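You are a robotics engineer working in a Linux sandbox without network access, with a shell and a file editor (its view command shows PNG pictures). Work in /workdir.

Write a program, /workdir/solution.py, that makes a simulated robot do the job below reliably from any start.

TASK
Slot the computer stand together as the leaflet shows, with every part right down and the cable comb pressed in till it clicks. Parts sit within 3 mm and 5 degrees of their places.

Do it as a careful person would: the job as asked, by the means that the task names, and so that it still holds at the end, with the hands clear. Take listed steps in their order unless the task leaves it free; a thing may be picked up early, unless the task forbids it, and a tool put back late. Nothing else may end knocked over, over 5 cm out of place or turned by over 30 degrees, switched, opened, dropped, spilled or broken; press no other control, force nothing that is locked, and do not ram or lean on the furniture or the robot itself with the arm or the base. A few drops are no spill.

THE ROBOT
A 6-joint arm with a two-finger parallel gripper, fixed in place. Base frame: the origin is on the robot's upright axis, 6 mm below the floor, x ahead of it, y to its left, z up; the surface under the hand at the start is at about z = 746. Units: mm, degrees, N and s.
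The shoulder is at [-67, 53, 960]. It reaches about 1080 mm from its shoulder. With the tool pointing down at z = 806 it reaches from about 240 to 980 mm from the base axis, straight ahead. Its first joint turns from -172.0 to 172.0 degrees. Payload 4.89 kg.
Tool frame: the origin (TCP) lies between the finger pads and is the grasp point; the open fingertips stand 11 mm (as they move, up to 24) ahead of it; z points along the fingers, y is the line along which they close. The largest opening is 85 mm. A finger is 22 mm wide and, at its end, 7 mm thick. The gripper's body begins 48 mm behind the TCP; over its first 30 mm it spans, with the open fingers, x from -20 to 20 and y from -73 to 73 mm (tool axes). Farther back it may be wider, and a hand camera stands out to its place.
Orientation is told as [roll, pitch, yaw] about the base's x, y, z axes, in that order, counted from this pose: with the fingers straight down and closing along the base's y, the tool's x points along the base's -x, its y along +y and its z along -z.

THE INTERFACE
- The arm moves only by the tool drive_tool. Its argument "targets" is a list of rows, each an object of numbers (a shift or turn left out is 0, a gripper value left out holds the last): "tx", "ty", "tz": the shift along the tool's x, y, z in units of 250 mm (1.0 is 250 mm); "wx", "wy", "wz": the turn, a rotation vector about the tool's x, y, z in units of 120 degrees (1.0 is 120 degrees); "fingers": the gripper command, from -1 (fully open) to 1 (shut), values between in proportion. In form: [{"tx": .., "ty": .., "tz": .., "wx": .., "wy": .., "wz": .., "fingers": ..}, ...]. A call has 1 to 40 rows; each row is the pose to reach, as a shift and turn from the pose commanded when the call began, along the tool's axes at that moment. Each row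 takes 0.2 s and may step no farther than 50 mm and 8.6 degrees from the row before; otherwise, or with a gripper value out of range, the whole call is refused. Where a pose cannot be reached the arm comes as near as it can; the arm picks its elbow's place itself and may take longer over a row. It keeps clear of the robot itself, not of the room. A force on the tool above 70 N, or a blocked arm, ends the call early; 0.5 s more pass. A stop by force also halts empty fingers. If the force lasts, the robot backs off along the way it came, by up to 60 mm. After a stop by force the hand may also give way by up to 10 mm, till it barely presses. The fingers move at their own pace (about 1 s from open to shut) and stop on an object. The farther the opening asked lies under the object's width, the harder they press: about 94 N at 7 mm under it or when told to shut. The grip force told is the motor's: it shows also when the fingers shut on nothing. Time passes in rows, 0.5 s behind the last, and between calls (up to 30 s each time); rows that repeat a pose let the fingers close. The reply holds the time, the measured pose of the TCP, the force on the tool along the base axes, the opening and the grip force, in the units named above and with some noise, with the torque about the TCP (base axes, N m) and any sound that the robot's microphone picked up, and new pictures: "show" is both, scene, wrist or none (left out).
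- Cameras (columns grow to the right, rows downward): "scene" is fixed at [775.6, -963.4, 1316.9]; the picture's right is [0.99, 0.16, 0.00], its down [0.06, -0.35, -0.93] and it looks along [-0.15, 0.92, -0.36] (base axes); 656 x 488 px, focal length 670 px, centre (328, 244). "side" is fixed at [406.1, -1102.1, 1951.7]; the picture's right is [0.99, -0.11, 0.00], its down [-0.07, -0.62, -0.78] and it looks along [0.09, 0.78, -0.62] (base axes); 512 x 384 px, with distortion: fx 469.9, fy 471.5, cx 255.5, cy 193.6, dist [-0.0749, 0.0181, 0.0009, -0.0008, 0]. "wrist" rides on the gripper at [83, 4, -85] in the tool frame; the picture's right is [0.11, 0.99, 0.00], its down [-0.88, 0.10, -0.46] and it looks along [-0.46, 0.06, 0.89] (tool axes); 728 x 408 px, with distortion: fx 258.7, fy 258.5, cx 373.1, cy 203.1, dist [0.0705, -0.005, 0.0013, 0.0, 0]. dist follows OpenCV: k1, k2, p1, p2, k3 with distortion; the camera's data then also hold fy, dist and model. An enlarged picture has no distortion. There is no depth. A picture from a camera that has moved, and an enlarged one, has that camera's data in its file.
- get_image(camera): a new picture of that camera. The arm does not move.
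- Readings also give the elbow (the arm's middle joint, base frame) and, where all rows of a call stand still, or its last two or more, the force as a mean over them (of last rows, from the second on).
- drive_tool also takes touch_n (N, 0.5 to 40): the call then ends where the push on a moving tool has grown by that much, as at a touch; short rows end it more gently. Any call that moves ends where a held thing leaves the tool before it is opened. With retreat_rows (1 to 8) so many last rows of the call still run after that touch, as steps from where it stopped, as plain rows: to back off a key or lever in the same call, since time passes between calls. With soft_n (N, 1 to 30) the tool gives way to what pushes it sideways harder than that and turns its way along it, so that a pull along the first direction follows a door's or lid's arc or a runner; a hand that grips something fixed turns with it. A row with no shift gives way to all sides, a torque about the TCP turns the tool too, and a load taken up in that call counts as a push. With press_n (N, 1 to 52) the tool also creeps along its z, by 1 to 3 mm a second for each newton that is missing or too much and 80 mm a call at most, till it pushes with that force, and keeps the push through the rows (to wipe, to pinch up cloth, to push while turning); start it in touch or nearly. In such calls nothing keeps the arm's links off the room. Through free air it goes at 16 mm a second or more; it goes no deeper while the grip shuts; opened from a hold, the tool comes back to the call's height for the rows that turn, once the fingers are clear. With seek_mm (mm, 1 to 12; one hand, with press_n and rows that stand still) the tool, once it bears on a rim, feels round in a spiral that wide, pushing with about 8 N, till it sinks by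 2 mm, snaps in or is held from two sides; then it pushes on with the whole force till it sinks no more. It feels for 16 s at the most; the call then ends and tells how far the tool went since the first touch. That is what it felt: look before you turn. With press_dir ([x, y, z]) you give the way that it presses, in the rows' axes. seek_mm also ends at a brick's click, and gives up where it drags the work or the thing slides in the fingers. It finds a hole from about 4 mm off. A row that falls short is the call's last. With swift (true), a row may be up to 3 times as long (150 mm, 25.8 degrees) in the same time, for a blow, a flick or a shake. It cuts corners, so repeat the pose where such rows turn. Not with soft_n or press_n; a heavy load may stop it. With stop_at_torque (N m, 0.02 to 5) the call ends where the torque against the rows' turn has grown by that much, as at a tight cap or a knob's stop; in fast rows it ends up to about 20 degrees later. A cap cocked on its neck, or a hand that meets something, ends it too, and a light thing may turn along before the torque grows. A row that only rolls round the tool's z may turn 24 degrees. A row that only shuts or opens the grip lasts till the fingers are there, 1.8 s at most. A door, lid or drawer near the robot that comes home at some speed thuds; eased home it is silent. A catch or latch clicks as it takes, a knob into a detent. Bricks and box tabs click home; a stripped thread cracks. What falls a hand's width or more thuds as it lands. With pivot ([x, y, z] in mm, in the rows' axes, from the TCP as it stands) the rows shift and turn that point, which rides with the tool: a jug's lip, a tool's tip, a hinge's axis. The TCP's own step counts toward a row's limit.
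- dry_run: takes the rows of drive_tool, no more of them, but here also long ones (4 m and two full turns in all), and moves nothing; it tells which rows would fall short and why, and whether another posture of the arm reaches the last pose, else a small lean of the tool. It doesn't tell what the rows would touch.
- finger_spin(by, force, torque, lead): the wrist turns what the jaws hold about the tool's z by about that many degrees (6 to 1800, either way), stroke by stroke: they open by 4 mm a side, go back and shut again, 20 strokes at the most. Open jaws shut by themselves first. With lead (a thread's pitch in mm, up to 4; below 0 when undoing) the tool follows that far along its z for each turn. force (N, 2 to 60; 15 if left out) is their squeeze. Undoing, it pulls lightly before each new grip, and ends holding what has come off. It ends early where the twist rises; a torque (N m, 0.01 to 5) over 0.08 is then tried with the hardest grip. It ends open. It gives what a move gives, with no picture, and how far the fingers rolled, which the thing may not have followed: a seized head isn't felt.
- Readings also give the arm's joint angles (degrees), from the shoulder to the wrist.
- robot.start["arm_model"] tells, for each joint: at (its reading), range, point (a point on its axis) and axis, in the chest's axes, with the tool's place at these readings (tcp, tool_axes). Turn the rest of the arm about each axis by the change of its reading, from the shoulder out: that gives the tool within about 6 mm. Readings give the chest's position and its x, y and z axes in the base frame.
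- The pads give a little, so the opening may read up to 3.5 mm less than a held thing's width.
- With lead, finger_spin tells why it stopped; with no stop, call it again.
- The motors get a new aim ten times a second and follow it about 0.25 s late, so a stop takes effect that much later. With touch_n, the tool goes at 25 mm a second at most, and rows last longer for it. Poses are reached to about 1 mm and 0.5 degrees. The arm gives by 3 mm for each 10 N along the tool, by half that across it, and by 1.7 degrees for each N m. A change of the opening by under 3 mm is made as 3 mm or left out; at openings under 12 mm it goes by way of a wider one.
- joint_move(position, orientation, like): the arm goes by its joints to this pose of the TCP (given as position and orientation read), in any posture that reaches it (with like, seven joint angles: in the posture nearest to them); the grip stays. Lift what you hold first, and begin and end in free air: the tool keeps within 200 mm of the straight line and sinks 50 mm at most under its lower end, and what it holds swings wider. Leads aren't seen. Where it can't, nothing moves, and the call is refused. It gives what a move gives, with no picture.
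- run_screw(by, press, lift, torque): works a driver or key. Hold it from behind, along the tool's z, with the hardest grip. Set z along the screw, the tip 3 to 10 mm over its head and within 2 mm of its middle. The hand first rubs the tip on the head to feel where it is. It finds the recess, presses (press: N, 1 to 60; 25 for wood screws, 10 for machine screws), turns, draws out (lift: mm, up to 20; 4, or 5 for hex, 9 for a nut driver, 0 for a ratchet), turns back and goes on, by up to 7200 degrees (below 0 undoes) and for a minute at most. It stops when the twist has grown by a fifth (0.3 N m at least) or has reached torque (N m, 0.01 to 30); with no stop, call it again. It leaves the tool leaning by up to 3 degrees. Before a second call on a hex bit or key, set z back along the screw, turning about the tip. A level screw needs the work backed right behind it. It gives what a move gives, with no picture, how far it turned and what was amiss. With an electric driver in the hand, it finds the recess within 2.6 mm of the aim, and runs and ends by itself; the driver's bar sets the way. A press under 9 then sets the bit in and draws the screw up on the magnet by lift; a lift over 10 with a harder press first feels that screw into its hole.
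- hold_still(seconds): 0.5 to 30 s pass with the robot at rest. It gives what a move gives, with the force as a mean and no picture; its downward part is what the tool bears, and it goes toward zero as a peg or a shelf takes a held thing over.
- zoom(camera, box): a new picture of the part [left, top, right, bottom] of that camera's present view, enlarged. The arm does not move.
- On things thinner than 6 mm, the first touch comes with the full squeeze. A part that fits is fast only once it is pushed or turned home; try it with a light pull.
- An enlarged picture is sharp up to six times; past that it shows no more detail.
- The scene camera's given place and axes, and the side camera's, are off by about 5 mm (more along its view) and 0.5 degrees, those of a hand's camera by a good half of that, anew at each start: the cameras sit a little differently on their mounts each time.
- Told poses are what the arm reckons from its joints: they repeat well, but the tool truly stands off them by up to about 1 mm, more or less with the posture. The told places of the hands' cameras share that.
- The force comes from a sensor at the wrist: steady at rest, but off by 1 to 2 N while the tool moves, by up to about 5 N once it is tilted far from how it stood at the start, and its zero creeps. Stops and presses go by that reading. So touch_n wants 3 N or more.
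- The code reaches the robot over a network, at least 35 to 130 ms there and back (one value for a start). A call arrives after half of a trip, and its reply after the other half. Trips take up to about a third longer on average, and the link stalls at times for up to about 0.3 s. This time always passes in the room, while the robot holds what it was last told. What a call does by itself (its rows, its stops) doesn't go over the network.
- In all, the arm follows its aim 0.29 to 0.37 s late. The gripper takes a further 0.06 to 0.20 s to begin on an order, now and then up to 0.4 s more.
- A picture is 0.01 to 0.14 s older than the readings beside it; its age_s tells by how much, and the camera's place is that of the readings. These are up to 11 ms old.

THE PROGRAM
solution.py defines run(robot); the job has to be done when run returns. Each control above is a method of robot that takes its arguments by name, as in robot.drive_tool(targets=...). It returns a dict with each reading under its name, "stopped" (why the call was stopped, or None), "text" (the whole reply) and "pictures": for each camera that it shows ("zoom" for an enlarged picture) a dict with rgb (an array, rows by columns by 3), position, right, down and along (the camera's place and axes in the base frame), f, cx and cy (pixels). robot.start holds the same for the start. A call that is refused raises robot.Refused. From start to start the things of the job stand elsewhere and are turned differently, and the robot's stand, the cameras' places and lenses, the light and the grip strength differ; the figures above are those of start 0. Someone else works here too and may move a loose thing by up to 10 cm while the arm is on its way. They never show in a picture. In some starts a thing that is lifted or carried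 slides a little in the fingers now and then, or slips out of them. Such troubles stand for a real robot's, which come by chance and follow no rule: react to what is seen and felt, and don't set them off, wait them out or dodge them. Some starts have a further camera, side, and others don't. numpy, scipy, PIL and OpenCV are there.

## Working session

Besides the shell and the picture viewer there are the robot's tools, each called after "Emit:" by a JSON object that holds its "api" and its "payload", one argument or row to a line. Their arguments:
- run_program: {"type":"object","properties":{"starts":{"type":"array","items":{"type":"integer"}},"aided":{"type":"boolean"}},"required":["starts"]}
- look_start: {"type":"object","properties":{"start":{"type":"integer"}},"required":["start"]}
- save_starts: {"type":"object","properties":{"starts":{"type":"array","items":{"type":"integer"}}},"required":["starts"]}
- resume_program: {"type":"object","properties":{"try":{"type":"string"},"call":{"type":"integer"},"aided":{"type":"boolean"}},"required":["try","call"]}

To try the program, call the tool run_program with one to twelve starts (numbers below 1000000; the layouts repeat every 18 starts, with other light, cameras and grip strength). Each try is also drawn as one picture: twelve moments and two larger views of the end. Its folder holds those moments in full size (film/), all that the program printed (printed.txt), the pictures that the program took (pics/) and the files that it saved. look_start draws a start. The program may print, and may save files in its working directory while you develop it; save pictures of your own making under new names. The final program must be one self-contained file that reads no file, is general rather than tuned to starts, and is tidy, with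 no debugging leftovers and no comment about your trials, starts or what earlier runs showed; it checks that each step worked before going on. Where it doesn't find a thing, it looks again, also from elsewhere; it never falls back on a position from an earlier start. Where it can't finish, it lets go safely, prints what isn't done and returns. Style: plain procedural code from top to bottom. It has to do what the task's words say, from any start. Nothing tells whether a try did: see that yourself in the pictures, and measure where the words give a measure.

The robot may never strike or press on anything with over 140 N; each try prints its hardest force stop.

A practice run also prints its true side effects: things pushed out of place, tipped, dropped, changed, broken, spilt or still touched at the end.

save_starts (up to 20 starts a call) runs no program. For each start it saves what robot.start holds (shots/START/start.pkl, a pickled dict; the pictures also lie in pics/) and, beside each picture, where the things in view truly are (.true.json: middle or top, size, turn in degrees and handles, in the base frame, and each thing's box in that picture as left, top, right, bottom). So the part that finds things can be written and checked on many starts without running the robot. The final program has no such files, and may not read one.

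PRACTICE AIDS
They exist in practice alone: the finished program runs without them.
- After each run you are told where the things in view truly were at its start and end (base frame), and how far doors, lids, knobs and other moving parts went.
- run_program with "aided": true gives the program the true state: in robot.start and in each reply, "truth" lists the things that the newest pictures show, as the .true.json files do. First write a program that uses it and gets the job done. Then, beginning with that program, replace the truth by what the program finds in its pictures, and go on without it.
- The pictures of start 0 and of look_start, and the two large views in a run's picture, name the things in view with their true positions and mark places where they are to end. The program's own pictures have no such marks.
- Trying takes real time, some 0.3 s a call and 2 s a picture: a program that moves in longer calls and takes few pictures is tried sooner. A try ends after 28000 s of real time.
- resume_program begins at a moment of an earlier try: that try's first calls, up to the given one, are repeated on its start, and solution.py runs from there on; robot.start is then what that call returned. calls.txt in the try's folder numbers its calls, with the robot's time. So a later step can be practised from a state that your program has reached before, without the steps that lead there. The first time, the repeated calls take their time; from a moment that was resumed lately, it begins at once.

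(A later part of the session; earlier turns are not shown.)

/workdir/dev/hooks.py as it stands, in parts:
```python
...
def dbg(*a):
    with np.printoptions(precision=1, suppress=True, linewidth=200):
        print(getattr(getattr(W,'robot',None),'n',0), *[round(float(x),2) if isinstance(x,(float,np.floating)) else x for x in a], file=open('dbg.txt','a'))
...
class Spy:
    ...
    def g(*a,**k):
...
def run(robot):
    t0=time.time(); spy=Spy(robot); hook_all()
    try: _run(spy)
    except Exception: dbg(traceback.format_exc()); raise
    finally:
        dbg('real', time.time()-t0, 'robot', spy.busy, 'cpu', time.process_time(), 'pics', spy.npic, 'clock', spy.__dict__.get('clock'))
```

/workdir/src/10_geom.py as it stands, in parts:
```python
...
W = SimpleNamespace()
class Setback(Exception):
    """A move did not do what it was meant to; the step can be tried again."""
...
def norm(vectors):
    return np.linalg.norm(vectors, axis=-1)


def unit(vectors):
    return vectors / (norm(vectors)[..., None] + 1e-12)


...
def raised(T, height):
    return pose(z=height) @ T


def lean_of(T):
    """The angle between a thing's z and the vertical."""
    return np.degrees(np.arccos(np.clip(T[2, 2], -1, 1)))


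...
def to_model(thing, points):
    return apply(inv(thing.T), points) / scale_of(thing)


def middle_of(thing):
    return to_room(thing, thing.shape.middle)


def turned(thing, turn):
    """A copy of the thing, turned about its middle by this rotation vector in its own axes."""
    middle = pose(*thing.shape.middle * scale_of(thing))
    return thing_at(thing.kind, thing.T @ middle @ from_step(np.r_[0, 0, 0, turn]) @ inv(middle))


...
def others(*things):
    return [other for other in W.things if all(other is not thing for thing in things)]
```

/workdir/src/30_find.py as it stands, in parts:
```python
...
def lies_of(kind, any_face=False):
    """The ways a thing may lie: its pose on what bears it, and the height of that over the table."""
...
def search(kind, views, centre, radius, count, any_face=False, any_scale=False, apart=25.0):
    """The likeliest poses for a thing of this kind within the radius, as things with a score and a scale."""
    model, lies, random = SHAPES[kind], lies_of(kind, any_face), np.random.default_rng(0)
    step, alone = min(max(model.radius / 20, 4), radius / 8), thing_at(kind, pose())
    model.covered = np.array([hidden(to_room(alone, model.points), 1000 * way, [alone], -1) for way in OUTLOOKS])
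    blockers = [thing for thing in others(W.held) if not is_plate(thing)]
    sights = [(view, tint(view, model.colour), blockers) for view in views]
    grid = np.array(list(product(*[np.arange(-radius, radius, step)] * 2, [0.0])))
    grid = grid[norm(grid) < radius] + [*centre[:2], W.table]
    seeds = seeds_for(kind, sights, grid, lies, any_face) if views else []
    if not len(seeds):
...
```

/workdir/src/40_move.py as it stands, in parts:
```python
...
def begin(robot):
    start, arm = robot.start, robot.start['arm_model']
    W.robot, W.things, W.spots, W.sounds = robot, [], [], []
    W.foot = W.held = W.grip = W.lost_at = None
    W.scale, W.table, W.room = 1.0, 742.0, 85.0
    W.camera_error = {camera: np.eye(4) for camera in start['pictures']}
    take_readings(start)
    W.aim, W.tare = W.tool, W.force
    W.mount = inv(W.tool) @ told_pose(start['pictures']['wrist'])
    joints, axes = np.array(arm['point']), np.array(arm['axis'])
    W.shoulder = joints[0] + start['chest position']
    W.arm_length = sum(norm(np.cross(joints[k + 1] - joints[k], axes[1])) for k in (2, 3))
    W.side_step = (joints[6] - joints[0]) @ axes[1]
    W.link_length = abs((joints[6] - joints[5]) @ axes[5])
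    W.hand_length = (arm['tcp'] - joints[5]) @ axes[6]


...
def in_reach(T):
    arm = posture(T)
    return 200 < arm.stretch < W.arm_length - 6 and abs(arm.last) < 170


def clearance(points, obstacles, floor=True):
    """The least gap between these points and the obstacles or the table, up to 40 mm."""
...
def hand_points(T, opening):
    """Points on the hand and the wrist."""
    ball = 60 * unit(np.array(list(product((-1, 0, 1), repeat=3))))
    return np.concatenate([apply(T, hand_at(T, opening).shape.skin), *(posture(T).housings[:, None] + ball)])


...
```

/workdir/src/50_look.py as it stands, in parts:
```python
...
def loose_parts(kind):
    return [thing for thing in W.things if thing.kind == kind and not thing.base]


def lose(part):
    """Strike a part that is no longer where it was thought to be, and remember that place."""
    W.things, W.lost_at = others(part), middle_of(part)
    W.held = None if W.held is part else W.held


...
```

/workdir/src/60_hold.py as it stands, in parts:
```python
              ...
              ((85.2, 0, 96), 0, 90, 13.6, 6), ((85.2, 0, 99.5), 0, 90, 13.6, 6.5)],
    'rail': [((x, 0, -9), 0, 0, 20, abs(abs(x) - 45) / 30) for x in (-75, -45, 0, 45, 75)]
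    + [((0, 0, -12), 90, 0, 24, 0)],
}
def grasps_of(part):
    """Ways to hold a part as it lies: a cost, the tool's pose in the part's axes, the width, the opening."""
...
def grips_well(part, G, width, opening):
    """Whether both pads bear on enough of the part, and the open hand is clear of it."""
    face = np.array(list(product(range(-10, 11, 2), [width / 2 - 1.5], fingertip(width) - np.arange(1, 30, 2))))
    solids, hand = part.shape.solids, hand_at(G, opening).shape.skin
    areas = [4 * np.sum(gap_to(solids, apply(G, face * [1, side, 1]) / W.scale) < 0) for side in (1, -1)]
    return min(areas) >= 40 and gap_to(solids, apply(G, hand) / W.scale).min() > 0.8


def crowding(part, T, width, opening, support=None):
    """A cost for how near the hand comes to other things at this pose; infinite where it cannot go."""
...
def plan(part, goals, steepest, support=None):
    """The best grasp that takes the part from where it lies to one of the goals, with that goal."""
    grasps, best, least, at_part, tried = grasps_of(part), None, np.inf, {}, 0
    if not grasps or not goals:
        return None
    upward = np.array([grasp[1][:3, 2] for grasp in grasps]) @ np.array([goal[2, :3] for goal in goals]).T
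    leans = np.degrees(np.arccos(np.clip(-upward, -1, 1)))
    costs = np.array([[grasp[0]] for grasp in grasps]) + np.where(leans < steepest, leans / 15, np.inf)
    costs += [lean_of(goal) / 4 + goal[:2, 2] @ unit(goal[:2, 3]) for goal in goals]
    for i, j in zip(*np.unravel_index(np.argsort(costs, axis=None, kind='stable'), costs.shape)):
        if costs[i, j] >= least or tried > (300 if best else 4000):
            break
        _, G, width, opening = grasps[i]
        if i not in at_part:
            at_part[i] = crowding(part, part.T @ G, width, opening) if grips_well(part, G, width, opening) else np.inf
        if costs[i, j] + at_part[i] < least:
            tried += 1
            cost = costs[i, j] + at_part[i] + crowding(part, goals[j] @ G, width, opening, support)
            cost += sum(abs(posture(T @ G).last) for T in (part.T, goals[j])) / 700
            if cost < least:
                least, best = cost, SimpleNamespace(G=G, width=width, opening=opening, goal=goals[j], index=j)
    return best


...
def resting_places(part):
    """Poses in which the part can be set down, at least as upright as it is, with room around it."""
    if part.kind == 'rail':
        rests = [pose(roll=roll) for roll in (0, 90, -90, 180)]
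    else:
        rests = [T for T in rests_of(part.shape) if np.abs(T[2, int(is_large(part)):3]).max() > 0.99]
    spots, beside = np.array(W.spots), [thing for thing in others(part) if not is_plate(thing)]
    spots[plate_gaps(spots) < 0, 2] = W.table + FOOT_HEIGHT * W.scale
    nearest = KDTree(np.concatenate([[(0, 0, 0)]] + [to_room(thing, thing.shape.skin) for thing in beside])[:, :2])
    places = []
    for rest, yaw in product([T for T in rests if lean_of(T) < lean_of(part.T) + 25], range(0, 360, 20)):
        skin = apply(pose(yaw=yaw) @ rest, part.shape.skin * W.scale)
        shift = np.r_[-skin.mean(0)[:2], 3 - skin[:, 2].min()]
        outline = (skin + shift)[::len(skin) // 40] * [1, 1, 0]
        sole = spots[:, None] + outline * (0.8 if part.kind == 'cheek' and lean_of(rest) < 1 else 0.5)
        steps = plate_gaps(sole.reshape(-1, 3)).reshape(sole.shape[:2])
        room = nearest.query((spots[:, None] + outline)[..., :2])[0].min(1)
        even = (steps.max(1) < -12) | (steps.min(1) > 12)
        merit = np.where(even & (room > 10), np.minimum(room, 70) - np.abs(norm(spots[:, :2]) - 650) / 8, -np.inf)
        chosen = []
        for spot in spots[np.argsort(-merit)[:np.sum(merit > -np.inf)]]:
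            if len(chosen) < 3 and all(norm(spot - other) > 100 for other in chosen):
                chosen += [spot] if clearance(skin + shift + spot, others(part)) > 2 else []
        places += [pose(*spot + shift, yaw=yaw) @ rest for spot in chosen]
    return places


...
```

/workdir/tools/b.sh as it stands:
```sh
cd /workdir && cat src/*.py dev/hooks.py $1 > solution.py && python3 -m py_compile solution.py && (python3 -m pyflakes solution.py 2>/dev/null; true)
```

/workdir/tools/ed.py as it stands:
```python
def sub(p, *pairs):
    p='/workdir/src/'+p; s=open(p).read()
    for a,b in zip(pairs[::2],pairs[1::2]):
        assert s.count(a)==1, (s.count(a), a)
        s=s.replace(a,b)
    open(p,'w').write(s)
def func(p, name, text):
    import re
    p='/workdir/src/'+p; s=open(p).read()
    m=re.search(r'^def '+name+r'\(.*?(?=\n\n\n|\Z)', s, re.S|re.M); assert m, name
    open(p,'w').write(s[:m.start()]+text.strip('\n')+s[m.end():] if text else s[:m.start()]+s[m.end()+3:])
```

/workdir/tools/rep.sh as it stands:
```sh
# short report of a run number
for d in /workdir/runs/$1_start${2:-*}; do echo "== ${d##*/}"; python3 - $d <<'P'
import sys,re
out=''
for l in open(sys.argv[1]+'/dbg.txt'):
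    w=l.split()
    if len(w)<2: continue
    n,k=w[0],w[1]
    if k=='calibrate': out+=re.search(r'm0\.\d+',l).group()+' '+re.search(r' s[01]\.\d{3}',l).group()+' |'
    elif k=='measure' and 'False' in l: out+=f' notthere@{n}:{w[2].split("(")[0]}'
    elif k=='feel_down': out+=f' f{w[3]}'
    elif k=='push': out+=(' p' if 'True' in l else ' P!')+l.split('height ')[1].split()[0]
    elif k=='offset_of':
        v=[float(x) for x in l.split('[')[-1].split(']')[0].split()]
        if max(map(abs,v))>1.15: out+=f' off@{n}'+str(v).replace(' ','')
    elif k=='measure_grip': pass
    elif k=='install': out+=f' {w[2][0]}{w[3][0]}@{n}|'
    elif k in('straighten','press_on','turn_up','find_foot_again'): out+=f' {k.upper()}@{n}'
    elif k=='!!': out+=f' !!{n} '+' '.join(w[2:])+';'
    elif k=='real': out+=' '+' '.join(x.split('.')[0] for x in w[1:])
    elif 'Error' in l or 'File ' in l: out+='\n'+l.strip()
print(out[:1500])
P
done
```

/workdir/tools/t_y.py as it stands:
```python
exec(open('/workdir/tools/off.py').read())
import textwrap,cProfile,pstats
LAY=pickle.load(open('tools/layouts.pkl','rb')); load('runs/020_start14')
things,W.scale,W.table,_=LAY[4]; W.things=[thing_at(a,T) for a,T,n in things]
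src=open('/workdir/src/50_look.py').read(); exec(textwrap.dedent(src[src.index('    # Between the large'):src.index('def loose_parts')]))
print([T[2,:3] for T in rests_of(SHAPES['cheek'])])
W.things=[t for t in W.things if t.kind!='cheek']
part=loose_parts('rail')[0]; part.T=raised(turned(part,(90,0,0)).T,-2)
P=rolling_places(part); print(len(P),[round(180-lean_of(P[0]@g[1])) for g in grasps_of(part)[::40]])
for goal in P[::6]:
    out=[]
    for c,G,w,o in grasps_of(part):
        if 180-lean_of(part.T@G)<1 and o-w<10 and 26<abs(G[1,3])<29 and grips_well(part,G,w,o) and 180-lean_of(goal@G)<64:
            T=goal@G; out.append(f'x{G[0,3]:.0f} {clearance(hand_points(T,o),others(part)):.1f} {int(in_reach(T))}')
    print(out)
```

```bash
cd /workdir && python3 - <<'E'
exec(open('/workdir/tools/ed.py').read())
sub('60_hold.py', """[((x, 0, -9), 0, 0, 20, abs(abs(x) - 45) / 30) for x in (-75, -45, 0, 45, 75)]
    + [((0, 0, -12), 90, 0, 24, 0)],""", """[((x, 0, z), roll, 0, width, abs(abs(x) - 45) / 30) for x in (-70, -45, 0, 45, 70)
             for z, roll, width in ((-9, 0, 20), (-12, 90, 24))],""")
E
sed -i '6,$d' tools/t_y.py; cat >> tools/t_y.py <<'E'
W.foot=[t for t in W.things if t.kind=='foot'][0]
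part=loose_parts('cheek')[0]; part.T=raised(turned(part,(90,0,0)).T,100)
P=resting_places(part); print([sum(abs(lean_of(T)-l)<5 for T in P) for l in (0,90)])
part.T=raised(min([T for T in P if lean_of(T)>45],key=lambda T:T[:2,2]@unit(T[:2,3])),-3); print(to_model(W.foot,middle_of(part)))
up=[T for T in P if lean_of(T)<5]; out=[]
for c,G,w,o in grasps_of(part):
    if w<20 and 180-lean_of(G)<64 and G[2,0]<0 and grips_well(part,G,w,o):
        T=part.T@G; out.append(f'l{180-lean_of(T):.0f} o{o-w:.0f} {clearance(hand_points(T,w),others(part)):.1f} {int(in_reach(T))} {sum(crowding(part,g@G,w,o)<99 for g in up[::4])}')
print(out)
pr=cProfile.Profile(); pr.runcall(lambda: plan(part,resting_places(part),64)); pstats.Stats(pr).sort_stats('cumtime').print_stats(9)
E
python3 tools/t_y.py | grep -v '^$' | cut -c1-1500
```

```text
[np.int64(54), np.int64(93)]
[ 18.41 -46.77   4.6 ]
['l30 o16 6.5 0 11', 'l30 o8 6.5 0 11', 'l35 o16 6.8 0 11', 'l35 o8 6.8 0 11', 'l40 o16 4.8 0 11', 'l40 o16 7.1 0 11', 'l40 o8 7.1 0 11', 'l45 o16 5.2 0 12', 'l45 o8 5.2 0 12', 'l45 o16 7.3 0 12', 'l45 o8 7.3 0 12', 'l50 o16 3.7 0 12', 'l50 o16 5.6 0 12', 'l50 o8 5.6 0 12', 'l50 o16 7.6 0 12', 'l50 o8 7.6 0 12', 'l55 o16 4.3 0 12', 'l55 o8 4.3 0 12', 'l55 o16 6.1 0 12', 'l55 o8 6.1 0 12', 'l55 o16 6.0 0 12', 'l55 o8 6.0 0 12', 'l60 o16 0.1 0 12', 'l60 o8 0.1 0 12', 'l60 o16 0.9 0 12', 'l60 o8 0.9 0 12', 'l60 o16 1.4 0 12', 'l60 o8 1.4 0 12', 'l65 o16 -20.2 0 12', 'l65 o8 -20.2 0 12', 'l65 o16 -19.0 0 12', 'l65 o8 -19.0 0 12', 'l65 o16 -17.8 0 12', 'l65 o8 -17.8 0 12', 'l30 o16 7.4 0 11', 'l30 o8 7.4 0 11', 'l35 o16 7.4 0 11', 'l35 o8 7.4 0 11', 'l40 o16 7.4 0 11', 'l40 o8 7.4 0 11', 'l45 o16 5.3 0 12', 'l45 o16 7.4 0 12', 'l45 o8 7.4 0 12', 'l50 o16 5.2 0 12', 'l50 o8 5.2 0 12', 'l50 o16 7.5 0 12', 'l50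 o8 7.5 0 12', 'l55 o16 4.8 0 12', 'l55 o8 4.8 0 12', 'l55 o16 4.1 0 12', 'l55 o8 4.1 0 12', 'l60 o16 -0.6 0 12', 'l60 o8 -0.6 0 12', 'l60 o16 0.3 0 12', 'l60 o8 0.3 0 12', 'l65 o16 -20.2 0 12', 'l65 o8 -20.2 0 12', 'l65 o16 -19.0 0 12', 'l65 o8 -19.0 0 12']
         401071 function calls in 1.733 seconds
   Ordered by: cumulative time
   List reduced from 165 to 9 due to restriction <9>
   ncalls  tottime  percall  cumtime  percall filename:lineno(function)
        1    0.001    0.001    1.733    1.733 /workdir/tools/t_y.py:15(<lambda>)
        1    0.037    0.037    1.214    1.214 <string>:1191(resting_places)
      519    0.100    0.000    0.541    0.001 <string>:700(clearance)
        1    0.013    0.013    0.518    0.518 <string>:1105(plan)
    20613    0.382    0.000    0.382    0.000 {method 'reduce' of 'numpy.ufunc' objects}
      138    0.001    0.000    0.364    0.003 <string>:1094(crowding)
     9941    0.007    0.000    0.248    0.000 <string>:58(norm)
```

```bash
cd /workdir && python3 - <<'E'
exec(open('/workdir/tools/ed.py').read())
sub('60_hold.py', "    costs += [lean_of(goal) / 4 + goal[:2, 2] @ unit(goal[:2, 3]) for goal in goals]\n",
"""    # A part that cannot be set upright yet is best laid with its top slanting toward the robot.
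    costs += [lean_of(goal) / 4 + 4 * abs(goal[:2, 2] @ unit(goal[:2, 3]) + 0.75) for goal in goals]
""", "range(0, 360, 20)):\n        skin", "\n                             np.arange(0, 360, 24) + W.random.uniform(0, 24)):\n        skin",
"room = nearest.query((spots[:, None] + outline)[..., :2])[0].min(1)", "room = nearest.query((spots[:, None] + outline)[..., :2], distance_upper_bound=70)[0].min(1)",
"        chosen = []\n", "        merit, chosen = merit + W.random.uniform(0, 15, len(spots)), []\n")
sub('40_move.py', "W.scale, W.table, W.room = 1.0, 742.0, 85.0", "W.scale, W.table, W.room, W.random = 1.0, 742.0, 85.0, np.random.default_rng(0)")
sub('30_find.py', "lies_of(kind, any_face), np.random.default_rng(0)", "lies_of(kind, any_face), W.random")
E
sed -i 's/ *$//' src/*.py
cat > dev/drop.py <<'E'


# ======== development: let parts fall on the way, to practise the recovery
import os
_rng=np.random.default_rng(int(os.getcwd().split('start')[-1])); _drive=drive; _travel=travel; _pick=pick; DROP=SimpleNamespace(armed=False,on=False,n={})
CHANCE=dict(comb=0.3,cheek=0.5,rail=0.4,stop=0.4,pad=0.4)
def pick(part,way):
    _pick(part,way); k=sum(t.base is not None for t in W.things)
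    DROP.armed=_rng.uniform()<CHANCE[part.kind] and k not in DROP.n; DROP.n[k]=1
def drive(way,opening=None,**o):
    if DROP.armed and W.held and len(way)>8 and not o:
        DROP.armed=False
        far=[k for k,T in enumerate(way) if norm(T[:2,3]-way[0][:2,3])>20 and norm(T[:2,3]-way[-1][:2,3])>20] or [3]
        k=_rng.choice(far); part=W.held; _drive(way[:k]); W.held=None; _drive([way[k]],W.opening+14); part.T=W.tool@W.grip; lose(part)
        W.held=None; dbg('!! INJECTED',part.kind); raise Setback('dropped')
    return _drive(way,opening,**o)
E
sh tools/b.sh dev/drop.py
export OMP_NUM_THREADS=1 OPENBLAS_NUM_THREADS=1; timeout 200 python3 tools/t_drop.py cheek 3 & timeout 200 python3 tools/t_drop.py rail 2 > /tmp/o1; wait; cat /tmp/o1
```

```text
0: 0x0 111  1: xx0 021  2: 101 101  3: x0x 310  4: xxx 111  5: 001 4x1  6: 202 011  0: 02 10 11  1: 00 11 00  2: 02 11 10  3: 20 12 12  4: 1N 01 21  5: 00 20 10  6: 00 11 13  7: 11 NN 11  8: 22 11 12  
```

Emit:
{"api": "run_program", "payload": {
  "starts": [3,4,5,7,8,10,13,15],
  "aided": true
}}

```text
start 3: the program ran to its end; ended at 658 s after 382 calls; force stops 0; side effects: none; picture: runs/022_start3/film.png
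truly, at the start (base frame, mm): stand foot middle [546.0, 414.0, 742.0], turned -48.0 degrees; side cheek middle [228.0, 664.0, 797.0], turned -43.0 degrees; side cheek middle [264.0, 631.0, 797.0], turned -43.0 degrees; slotted rail middle [703.0, 215.0, 754.0], turned -145.0 degrees; plain rail middle [652.0, 244.0, 754.0], turned -146.0 degrees; slotted rail middle [744.0, 145.0, 754.0], turned -142.0 degrees; front stop middle [455.0, 752.0, 753.0], turned -5.0 degrees; front stop middle [344.0, 556.0, 759.0], turned 137.0 degrees; rest pad middle [325.0, 345.0, 745.0], turned 159.0 degrees; rest pad middle [301.0, 597.0, 750.0], turned 137.0 degrees; cable comb middle [360.0, 459.0, 744.0], turned 38.0 degrees; rail board middle [700.0, 205.0, 738.0], turned -47.0 degrees
truly, at the end (base frame, mm): stand foot middle [546.0, 414.0, 742.0], turned -48.0 degrees; side cheek middle [483.0, 485.0, 798.0], turned -48.0 degrees; side cheek middle [609.0, 343.0, 798.0], turned -48.0 degrees; slotted rail middle [703.0, 215.0, 754.0], turned -145.0 degrees; plain rail middle [482.0, 318.0, 758.0], turned 104.0 degrees; slotted rail middle [744.0, 145.0, 754.0], turned -142.0 degrees; front stop middle [455.0, 752.0, 753.0], turned -5.0 degrees; front stop middle [344.0, 556.0, 759.0], turned 137.0 degrees; rest pad middle [325.0, 345.0, 745.0], turned 159.0 degrees; rest pad middle [301.0, 596.0, 750.0], turned 137.0 degrees; cable comb middle [520.0, 391.0, 754.0], turned -48.0 degrees; cheek rack middle [290.0, 607.0, 742.0], turned -43.0 degrees
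Stopped at the middle rail: row 1 steps farther than a row can; nothing moved.
Not done: middle rail, front rail, rear rail, right stop, left stop, right pad, left pad
The hand could not withdraw: the arm was stopped on its way.

start 4: the program ran to its end; ended at 949 s after 568 calls; force stops 0; side effects: none; picture: runs/022_start4/film.png
truly, at the start (base frame, mm): stand foot middle [638.0, 378.0, 755.0], turned -72.0 degrees; side cheek middle [351.0, 603.0, 807.0], turned -46.0 degrees; side cheek middle [385.0, 569.0, 807.0], turned -46.0 degrees; slotted rail middle [815.0, 136.0, 766.0], turned -120.0 degrees; plain rail middle [777.0, 160.0, 766.0], turned 66.0 degrees; slotted rail middle [854.0, 95.0, 766.0], turned 54.0 degrees; front stop middle [476.0, 313.0, 766.0], turned -17.0 degrees; front stop middle [458.0, 494.0, 771.0], turned 134.0 degrees; rest pad middle [627.0, 658.0, 757.0], turned 123.0 degrees; rest pad middle [418.0, 535.0, 763.0], turned 134.0 degrees; cable comb middle [703.0, 454.0, 772.0], turned 1.0 degrees; cheek rack middle [408.0, 545.0, 754.0], turned -46.0 degrees
truly, at the end (base frame, mm): stand foot middle [639.0, 378.0, 755.0], turned -72.0 degrees; side cheek middle [611.0, 464.0, 808.0], turned -72.0 degrees; side cheek middle [667.0, 292.0, 808.0], turned -72.0 degrees; slotted rail middle [761.0, 241.0, 821.0], turned -63.0 degrees; plain rail middle [639.0, 378.0, 827.0], turned -72.0 degrees; slotted rail middle [578.0, 358.0, 805.0], turned 108.0 degrees; front stop middle [476.0, 313.0, 766.0], turned -17.0 degrees; front stop middle [458.0, 494.0, 771.0], turned 134.0 degrees; rest pad middle [627.0, 658.0, 757.0], turned 123.0 degrees; rest pad middle [418.0, 535.0, 763.0],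 turned 134.0 degrees; cable comb middle [607.0, 368.0, 766.0], turned 108.0 degrees
truly, parts that move: door lever turns from 0 (shut) to 40 (open) degrees: -0 at the start, -0 to -0 on the way, -0 at the end; door turns from 0 (shut) to 100 (open) degrees: 0 at the start, 0 to 0 on the way, 0 at the end
Stopped at the rear rail: it was not found.
Not done: rear rail, right stop, left stop, right pad, left pad

start 5: the program ran to its end; ended at 728 s after 354 calls; force stops 0; side effects: none; picture: runs/022_start5/film.png
truly, at the start (base frame, mm): stand foot middle [650.0, 233.0, 751.0], turned -149.0 degrees; side cheek middle [510.0, 591.0, 809.0], turned -75.0 degrees; side cheek middle [523.0, 540.0, 809.0], turned -75.0 degrees; slotted rail middle [781.0, 14.0, 763.0], turned -133.0 degrees; plain rail middle [736.0, 68.0, 763.0], turned 44.0 degrees; slotted rail middle [831.0, -29.0, 763.0], turned 37.0 degrees; front stop middle [552.0, 429.0, 769.0], turned 105.0 degrees; rest pad middle [336.0, 557.0, 754.0], turned 79.0 degrees; rest pad middle [536.0, 489.0, 760.0], turned -79.0 degrees; cable comb middle [795.0, 346.0, 753.0], turned 83.0 degrees; door lever middle [-78.0, 648.0, 1023.0], turned to -0.0 degrees (shut 0.0, open 40.0); cheek rack middle [532.0, 505.0, 750.0], turned -75.0 degrees
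truly, at the end (base frame, mm): stand foot middle [650.0, 233.0, 751.0], turned -149.0 degrees; side cheek middle [510.0, 591.0, 809.0], turned -75.0 degrees; side cheek middle [523.0, 540.0, 809.0], turned -75.0 degrees; slotted rail middle [781.0, 14.0, 763.0], turned -133.0 degrees; plain rail middle [736.0, 68.0, 763.0], turned 44.0 degrees; slotted rail middle [831.0, -29.0, 763.0], turned 37.0 degrees; front stop middle [552.0, 429.0, 769.0], turned 105.0 degrees; rest pad middle [336.0, 557.0, 754.0], turned 79.0 degrees; rest pad middle [536.0, 489.0, 760.0], turned -79.0 degrees; cable comb middle [633.0, 132.0, 770.0], turned 180.0 degrees; rail board middle [798.0, 0.0, 746.0], turned -45.0 degrees
truly, parts that move: door lever turns from 0 (shut) to 40 (open) degrees: -0 at the start, -0 to -0 on the way, -0 at the end
Stopped at the cable comb: it has moved.
Not done: cable comb, right cheek, left cheek, middle rail, front rail, rear rail, right stop, left stop, right pad, left pad

start 7: the program ran to its end; ended at 404 s after 257 calls; force stops 0; side effects: none; picture: runs/022_start7/film.png
truly, at the start (base frame, mm): stand foot middle [642.0, 401.0, 751.0], turned -61.0 degrees; side cheek middle [443.0, 722.0, 810.0], turned -64.0 degrees; side cheek middle [466.0, 674.0, 810.0], turned -64.0 degrees; slotted rail middle [824.0, 163.0, 763.0], turned 31.0 degrees; plain rail middle [835.0, 123.0, 763.0], turned -152.0 degrees; slotted rail middle [789.0, 202.0, 763.0], turned -147.0 degrees; front stop middle [368.0, 782.0, 763.0], turned 36.0 degrees; front stop middle [518.0, 568.0, 770.0], turned 116.0 degrees; rest pad middle [282.0, 726.0, 754.0], turned -79.0 degrees; rest pad middle [490.0, 626.0, 760.0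], turned 116.0 degrees; cable comb middle [606.0, 603.0, 770.0], turned -152.0 degrees
truly, at the end (base frame, mm): stand foot middle [642.0, 401.0, 751.0], turned -61.0 degrees; side cheek middle [593.0, 490.0, 811.0], turned -61.0 degrees; side cheek middle [693.0, 313.0, 811.0], turned -61.0 degrees; slotted rail middle [790.0, 160.0, 763.0], turned 27.0 degrees; plain rail middle [848.0, 84.0, 763.0], turned -148.0 degrees; slotted rail middle [789.0, 202.0, 763.0], turned -147.0 degrees; front stop middle [368.0, 782.0, 763.0], turned 36.0 degrees; front stop middle [518.0, 568.0, 770.0], turned 116.0 degrees; rest pad middle [282.0, 726.0, 754.0], turned -79.0 degrees; rest pad middle [490.0, 626.0, 760.0], turned 116.0 degrees; cable comb middle [610.0, 383.0, 764.0], turned 119.0 degrees; rail board middle [812.0, 165.0, 746.0], turned -59.0 degrees
Stopped at the middle rail: it was not found.
Not done: middle rail, front rail, rear rail, right stop, left stop, right pad, left pad

start 8: the program ran to its end; ended at 935 s after 604 calls; force stops 0; side effects: none; picture: runs/022_start8/film.png
truly, at the start (base frame, mm): stand foot middle [598.0, 347.0, 757.0], turned -58.0 degrees; side cheek middle [398.0, 628.0, 809.0], turned -63.0 degrees; side cheek middle [420.0, 586.0, 809.0], turned -63.0 degrees; slotted rail middle [779.0, 73.0, 769.0], turned -142.0 degrees; plain rail middle [726.0, 145.0, 769.0], turned 33.0 degrees; slotted rail middle [811.0, 40.0, 769.0], turned -148.0 degrees; front stop middle [353.0, 373.0, 768.0], turned 133.0 degrees; front stop middle [466.0, 493.0, 773.0], turned 117.0 degrees; rest pad middle [452.0, 223.0, 759.0], turned -98.0 degrees; rest pad middle [441.0, 544.0, 765.0], turned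 117.0 degrees; cable comb middle [509.0, 387.0, 774.0], turned -76.0 degrees; cheek rack middle [434.0, 556.0, 756.0], turned -63.0 degrees
truly, at the end (base frame, mm): stand foot middle [598.0, 348.0, 757.0], turned -58.0 degrees; side cheek middle [551.0, 424.0, 810.0], turned -58.0 degrees; side cheek middle [646.0, 271.0, 810.0], turned -58.0 degrees; slotted rail middle [779.0, 73.0, 769.0], turned -142.0 degrees; plain rail middle [598.0, 347.0, 836.0], turned -58.0 degrees; slotted rail middle [811.0, 40.0, 769.0], turned -148.0 degrees; front stop middle [353.0, 373.0, 768.0], turned 133.0 degrees; front stop middle [466.0, 493.0, 773.0], turned 117.0 degrees; rest pad middle [452.0, 223.0, 759.0], turned -98.0 degrees; rest pad middle [441.0, 544.0, 765.0], turned 117.0 degrees; cable comb middle [570.0, 330.0, 768.0], turned 122.0 degrees; computer stand leaflet middle [824.0, 527.0, 881.0], turned -54.0 degrees; rail board middle [786.0, 90.0, 753.0], turned -55.0 degrees; cheek rack middle [434.0, 556.0, 756.0], turned -63.0 degrees
Stopped at the middle rail: the fingers met something on the way down.
Not done: middle rail, front rail, rear rail, right stop, left stop, right pad, left pad

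start 10: the program ran to its end; ended at 449 s after 238 calls; force stops 5, the hardest at 154 N; side effects: rs cheek1 on the floor; picture: runs/022_start10/film.png
truly, at the start (base frame, mm): stand foot middle [435.0, 515.0, 751.0], turned -49.0 degrees; side cheek middle [174.0, 786.0, 809.0], turned -47.0 degrees; side cheek middle [210.0, 747.0, 809.0], turned -47.0 degrees; slotted rail middle [694.0, 289.0, 763.0], turned 30.0 degrees; plain rail middle [658.0, 316.0, 763.0], turned 27.0 degrees; slotted rail middle [591.0, 376.0, 763.0], turned -144.0 degrees; front stop middle [131.0, 573.0, 763.0], turned -136.0 degrees; front stop middle [289.0, 661.0, 769.0], turned 133.0 degrees; rest pad middle [87.0, 617.0, 753.0], turned 96.0 degrees; rest pad middle [246.0, 708.0, 760.0], turned 133.0 degrees; cable comb middle [327.0, 561.0, 770.0], turned -52.0 degrees; rail board middle [648.0, 318.0, 746.0], turned -57.0 degrees; computer stand leaflet middle [582.0, 745.0, 874.0], turned -43.0 degrees
truly, at the end (base frame, mm): stand foot middle [435.0, 515.0, 751.0], turned -48.0 degrees; side cheek middle [174.0, 786.0, 809.0], turned -47.0 degrees; side cheek middle [-307.0, 233.0, 6.0], turned -58.0 degrees; slotted rail middle [694.0, 289.0, 763.0], turned 30.0 degrees; plain rail middle [658.0, 316.0, 763.0], turned 27.0 degrees; slotted rail middle [591.0, 376.0, 763.0], turned -144.0 degrees; front stop middle [131.0, 573.0, 763.0], turned -136.0 degrees; front stop middle [289.0, 661.0, 769.0], turned 133.0 degrees; rest pad middle [87.0, 617.0, 753.0], turned 96.0 degrees; rest pad middle [246.0, 708.0, 760.0], turned 133.0 degrees; cable comb middle [407.0, 490.0, 763.0], turned -49.0 degrees
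truly, parts that move: door lever turns from 0 (shut) to 40 (open) degrees: -0 at the start, -0 to -0 on the way, -0 at the end; door turns from 0 (shut) to 100 (open) degrees: -0 at the start, -0 to -0 on the way, -0 at the end
Stopped at the right cheek: row 1 steps farther than a row can; nothing moved.
Not done: right cheek, left cheek, middle rail, front rail, rear rail, right stop, left stop, right pad, left pad
The hand could not withdraw: the arm was stopped on its way.

start 13: the program ran to its end; ended at 763 s after 532 calls; force stops 0; side effects: none; picture: runs/022_start13/film.png
truly, at the start (base frame, mm): stand foot middle [613.0, 393.0, 746.0], turned -32.0 degrees; side cheek middle [341.0, 666.0, 804.0], turned -40.0 degrees; side cheek middle [382.0, 632.0, 804.0], turned -40.0 degrees; slotted rail middle [730.0, 75.0, 757.0], turned 35.0 degrees; plain rail middle [693.0, 160.0, 757.0], turned -137.0 degrees; slotted rail middle [766.0, 41.0, 757.0], turned -148.0 degrees; front stop middle [343.0, 782.0, 758.0], turned 106.0 degrees; front stop middle [473.0, 558.0, 764.0], turned 140.0 degrees; rest pad middle [464.0, 293.0, 748.0], turned -86.0 degrees; rest pad middle [423.0, 598.0, 755.0], turned 138.0 degrees; cable comb middle [446.0, 417.0, 747.0], turned 149.0 degrees; cheek rack middle [411.0, 609.0, 745.0], turned -40.0 degrees
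truly, at the end (base frame, mm): stand foot middle [613.0, 394.0, 746.0], turned -32.0 degrees; side cheek middle [527.0, 448.0, 805.0], turned -32.0 degrees; side cheek middle [699.0, 340.0, 805.0], turned -32.0 degrees; slotted rail middle [575.0, 332.0, 801.0], turned 148.0 degrees; plain rail middle [613.0, 394.0, 826.0], turned 148.0 degrees; slotted rail middle [652.0, 456.0, 851.0], turned 148.0 degrees; front stop middle [625.0, 301.0, 825.0], turned 148.0 degrees; front stop middle [525.0, 363.0, 825.0], turned 148.0 degrees; rest pad middle [602.0, 487.0, 865.0], turned 148.0 degrees; rest pad middle [701.0, 424.0, 865.0], turned 148.0 degrees; cable comb middle [593.0, 362.0, 758.0], turned 148.0 degrees; cheek rack middle [411.0, 609.0, 745.0], turned -40.0 degrees; computer stand leaflet middle [822.0, 568.0, 869.0], turned -56.0 degrees
The stand is together.

start 15: the program ran to its end; ended at 1175 s after 801 calls; force stops 0; side effects: none; picture: runs/022_start15/film.png
truly, at the start (base frame, mm): stand foot middle [688.0, 379.0, 749.0], turned -43.0 degrees; side cheek middle [392.0, 641.0, 808.0], turned -44.0 degrees; side cheek middle [431.0, 603.0, 808.0], turned -44.0 degrees; slotted rail middle [816.0, 120.0, 761.0], turned 44.0 degrees; plain rail middle [786.0, 165.0, 761.0], turned -140.0 degrees; slotted rail middle [871.0, 113.0, 761.0], turned -137.0 degrees; front stop middle [494.0, 337.0, 761.0], turned 109.0 degrees; front stop middle [517.0, 521.0, 768.0], turned 136.0 degrees; rest pad middle [517.0, 274.0, 752.0], turned 153.0 degrees; rest pad middle [470.0, 566.0, 758.0], turned -45.0 degrees; cable comb middle [591.0, 372.0, 769.0], turned -119.0 degrees; cheek rack middle [458.0, 577.0, 748.0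], turned -44.0 degrees
truly, at the end (base frame, mm): stand foot middle [688.0, 379.0, 749.0], turned -43.0 degrees; side cheek middle [613.0, 449.0, 809.0], turned -43.0 degrees; side cheek middle [763.0, 309.0, 809.0], turned -43.0 degrees; slotted rail middle [638.0, 326.0, 805.0], turned 137.0 degrees; plain rail middle [688.0, 379.0, 830.0], turned 137.0 degrees; slotted rail middle [738.0, 433.0, 855.0], turned 137.0 degrees; front stop middle [680.0, 285.0, 829.0], turned 137.0 degrees; front stop middle [594.0, 366.0, 829.0], turned 137.0 degrees; rest pad middle [781.0, 392.0, 869.0], turned 137.0 degrees; rest pad middle [695.0, 473.0, 869.0], turned 137.0 degrees; cable comb middle [662.0, 351.0, 761.0], turned 137.0 degrees; cheek rack middle [458.0, 577.0, 748.0], turned -44.0 degrees
truly, parts that move: door lever turns from 0 (shut) to 40 (open) degrees: -0 at the start, -0 to -0 on the way, -0 at the end
The stand is together.
```

```bash
cd /workdir; sed -i 's/^print(out\[:1500\])/out=re.sub(r"( !!\\d+ ([^;]*);)( !!\\d+ \\2;)+",r"\\1(rep)",out).replace(" Setback","");out=re.sub(r" f-?[01]\\.\\d p-?[01]\\.\\d","",out);print(out[:1300])/' tools/rep.sh; sh tools/rep.sh 022 | sed -E 's/ !![0-9]+ [a-z_]+ dropped;//g'
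```

```text
== 022_start10
m0.91  s1.060 | cc@75| !!77 measure the arm was stopped on its way;(rep) notthere@110:cheek notthere@122:cheek notthere@148:cheek !!164 INJECTED cheek; TURN_UP@198 TURN_UP@229 !!237 withdraw the arm was stopped on its way; real 451 robot 298 cpu 79 pics 88 clock 448
== 022_start13
m0.90  s1.070 | off@75[-0.3,0.4,-1.5,-0.0,0.0,0.6] cc@75| f2.4 p-0.1 rc@111| f9.8 f2.3 P!2.3 off@153[-0.2,-0.0,1.2,-0.3,0.2,0.1] lc@153| !!171 INJECTED rail; mr@220| fr@261| !!279 INJECTED rail; rr@328| off@359[0.3,0.7,-2.1,-0.0,0.0,0.6] rs@359| !!373 INJECTED stop; TURN_UP@404 ls@443| rp@476| lp@507| off@515[0.9,-0.1,-1.4,-0.0,-0.0,0.1] mr@515| fr@523| off@531[0.7,-0.6,-1.3,0.0,0.1,0.1] rr@531| real 821 robot 654 cpu 90 pics 224 clock 763
== 022_start15
m0.94  s1.078 | off@76[0.4,-0.2,-1.7,0.0,0.0,0.1] cc@76| f6.3 p0.8 rc@116| !!132 INJECTED cheek; TURN_UP@167 f7.8 p2.1 off@214[-0.3,-0.1,3.5,0.1,1.0,-0.0] p0.4 STRAIGHTEN@230 lc@238| f2.4 p-0.3 off@277[2.7,-0.1,-1.1,-0.0,-0.1,-0.0] p-1.3 STRAIGHTEN@292 off@300[0.2,0.2,-1.2,-0.0,-0.1,0.1] mr@300| !!318 INJECTED rail; fr@368| f8.6 P!8.4 P!8.5 P!8.2 P!8.4 P!8.2 off@438[-1.0,-0.4,8.3,0.0,0.7,-0.0] P!8.7 P!8.9 PRESS_ON@456 off@464[-1.1,-0.2,8.2,0.0,0.8,-0.1] P!9.0 P!6.0 p0.4 STRAIGHTEN@496 off@504[-3.1,-0.2,-0.2,0.0,-0.1,0.1] p-0.3 STRAIGHTEN@520 rr@528| off@559[-0.3,-0.8,-2.3,-0.0,-0.0,0.5] rs@559| !!572 measure_seat it slipped out of the fingers; TURN_UP@603 off@642[0.2,0.7,-2.0,-0.0,0.0,0.7] ls@642| !!655 INJECTED pad; TURN_UP@686 rp@725| lp@756| mr@764| fr@772| FIND_FOOT_AGAIN@792 off@800[1.2,-0.2,0.6,-0.0,0.3,0.0] rr@800| real 1271 robot 1070 cpu 121 pics 291 clock 1175
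== 022_start3
m0.89  s0.991 | !!58 INJECTED comb; off@98[0.2,-0.3,-1.4,0.0,0.0,0.1] cc@98| rc@134| !!150 INJECTED cheek; TURN_UP@181 TURN_UP@212 TURN_UP@242 TURN_UP@272 lc@312| !!330 INJECTED rail; notthere@345:rail notthere@351:rail notthere@355:rail notthere@379:rail !!381 withdraw the arm was stopped on its way; real 657 robot 473 cpu 103 pics 151 clock 658
== 022_start4
m0.91  s0.950 | off@76[-0.2,0.3,-1.4,-0.0,-0.0,-0.4] cc@76| rc@111| !!126 measure_seat it slipped out of the fingers; lc@173| !!190 measure_seat it slipped out of the fingers; notthere@205:rail f3.6 p0.7 mr@246| fr@284| !!302 INJECTED rail; notthere@317:rail notthere@321:rail notthere@326:rail notthere@331:rail notthere@356:rail notthere@361:rail notthere@367:rail !!374 turn_up there is no way to take hold of it; notthere@383:rail notthere@395:rail notthere@400:rail notthere@404:rail notthere@430:rail notthere@437:rail notthere@443:rail notthere@450:rail notthere@463:rail notthere@468:rail notthere@472:rail notthere@478:rail notthere@503:rail notthere@512:rail notthere@518:rail notthere@522:rail notthere@549:rail notthere@555:rail notthere@561:rail notthere@567:rail !!567 recover GiveUp it was not found; real 920 robot 681 cpu 157 pics 276 clock 949
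== 022_start5
m0.94  s1.045 | TURN_UP@65 TURN_UP@92 !!104 pick it has moved; notthere@111:comb TURN_UP@138 TURN_UP@165 TURN_UP@192 TURN_UP@219 TURN_UP@246 TURN_UP@273 TURN_UP@300 TURN_UP@327 TURN_UP@353 !!353 install GiveUp it has moved; real 677 robot 500 cpu 104 pics 107 clock 728
== 022_start7
m0.88  s1.071 | cc@75| rc@112| lc@150| !!161 close_on the fingers met something on the way down; !!182 INJECTED rail; notthere@211:rail !!217 turn_up there is no way to take hold of it; !!256 fetch GiveUp it was not found; real 440 robot 292 cpu 72 pics 127 clock 403
== 022_start8
m0.91  s0.946 | off@73[0.3,-0.2,-1.4,0.0,0.0,0.1] cc@73| rc@108| !!124 INJECTED cheek; lc@170| !!187 INJECTED rail; !!210 close_on the fingers did not close on it; !!221 pick it has moved; !!232 close_on the fingers met something on the way down; notthere@239:rail f6.2 P!6.0 P!6.1 P!6.0 P!6.2 P!6.0 off@309[0.6,0.0,5.2,0.0,-0.6,0.0] P!8.1 P!8.1 PRESS_ON@326 off@334[0.4,0.1,5.1,0.0,-0.6,0.1] P!5.5 P!5.4 P!5.5 P!5.6 P!5.6 STRAIGHTEN@378 off@386[1.7,-0.2,6.0,0.0,0.3,-0.2] P!8.2 P!8.2 PRESS_ON@403 off@411[0.7,0.3,5.2,0.0,-0.7,0.1] P!6.0 P!6.1 P!5.8 P!6.0 P!5.7 STRAIGHTEN@453 off@461[1.7,-0.3,5.8,-0.0,0.3,0.1] P!8.1 P!8.3 PRESS_ON@478 off@486[1.0,0.1,5.1,0.0,-0.6,0.3] P!5.7 P!6.0 P!5.7 P!5.8 P!6.0 STRAIGHTEN@528 off@536[0.7,-0.4,5.9,0.0,0.5,-0.1] P!8.1 P!8.2 PRESS_ON@553 off@561[0.6,0.1,5.1,-0.0,-0.6,0.1] P!5.5 P!5.6 P!5.7 P!5.7 P!5.5 STRAIGHTEN@603 !!603 install GiveUp the fingers met something on the way down; real 1162 robot 1001 cpu 80 pics 159 clock 935
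```

```bash
cd /workdir && ls && wc -l src/*.py && ls runs | tail -30
```

```text
__pycache__
dev
pics
runs
shots
solution.py
src
start0
tools
v
  265 src/10_geom.py
  202 src/20_see.py
  188 src/30_find.py
  157 src/40_move.py
  243 src/50_look.py
  211 src/60_hold.py
  247 src/70_main.py
 1513 total
011_start7
011_start8
011_start9
012_start12
013_start12
014_start12
015_start12
016_start12
017_start12
018_start12
019_start12
020_start0
020_start12
020_start14
021_start1
021_start11
021_start12
021_start14
021_start17
021_start2
021_start6
021_start9
022_start10
022_start13
022_start15
022_start3
022_start4
022_start5
022_start7
022_start8
```

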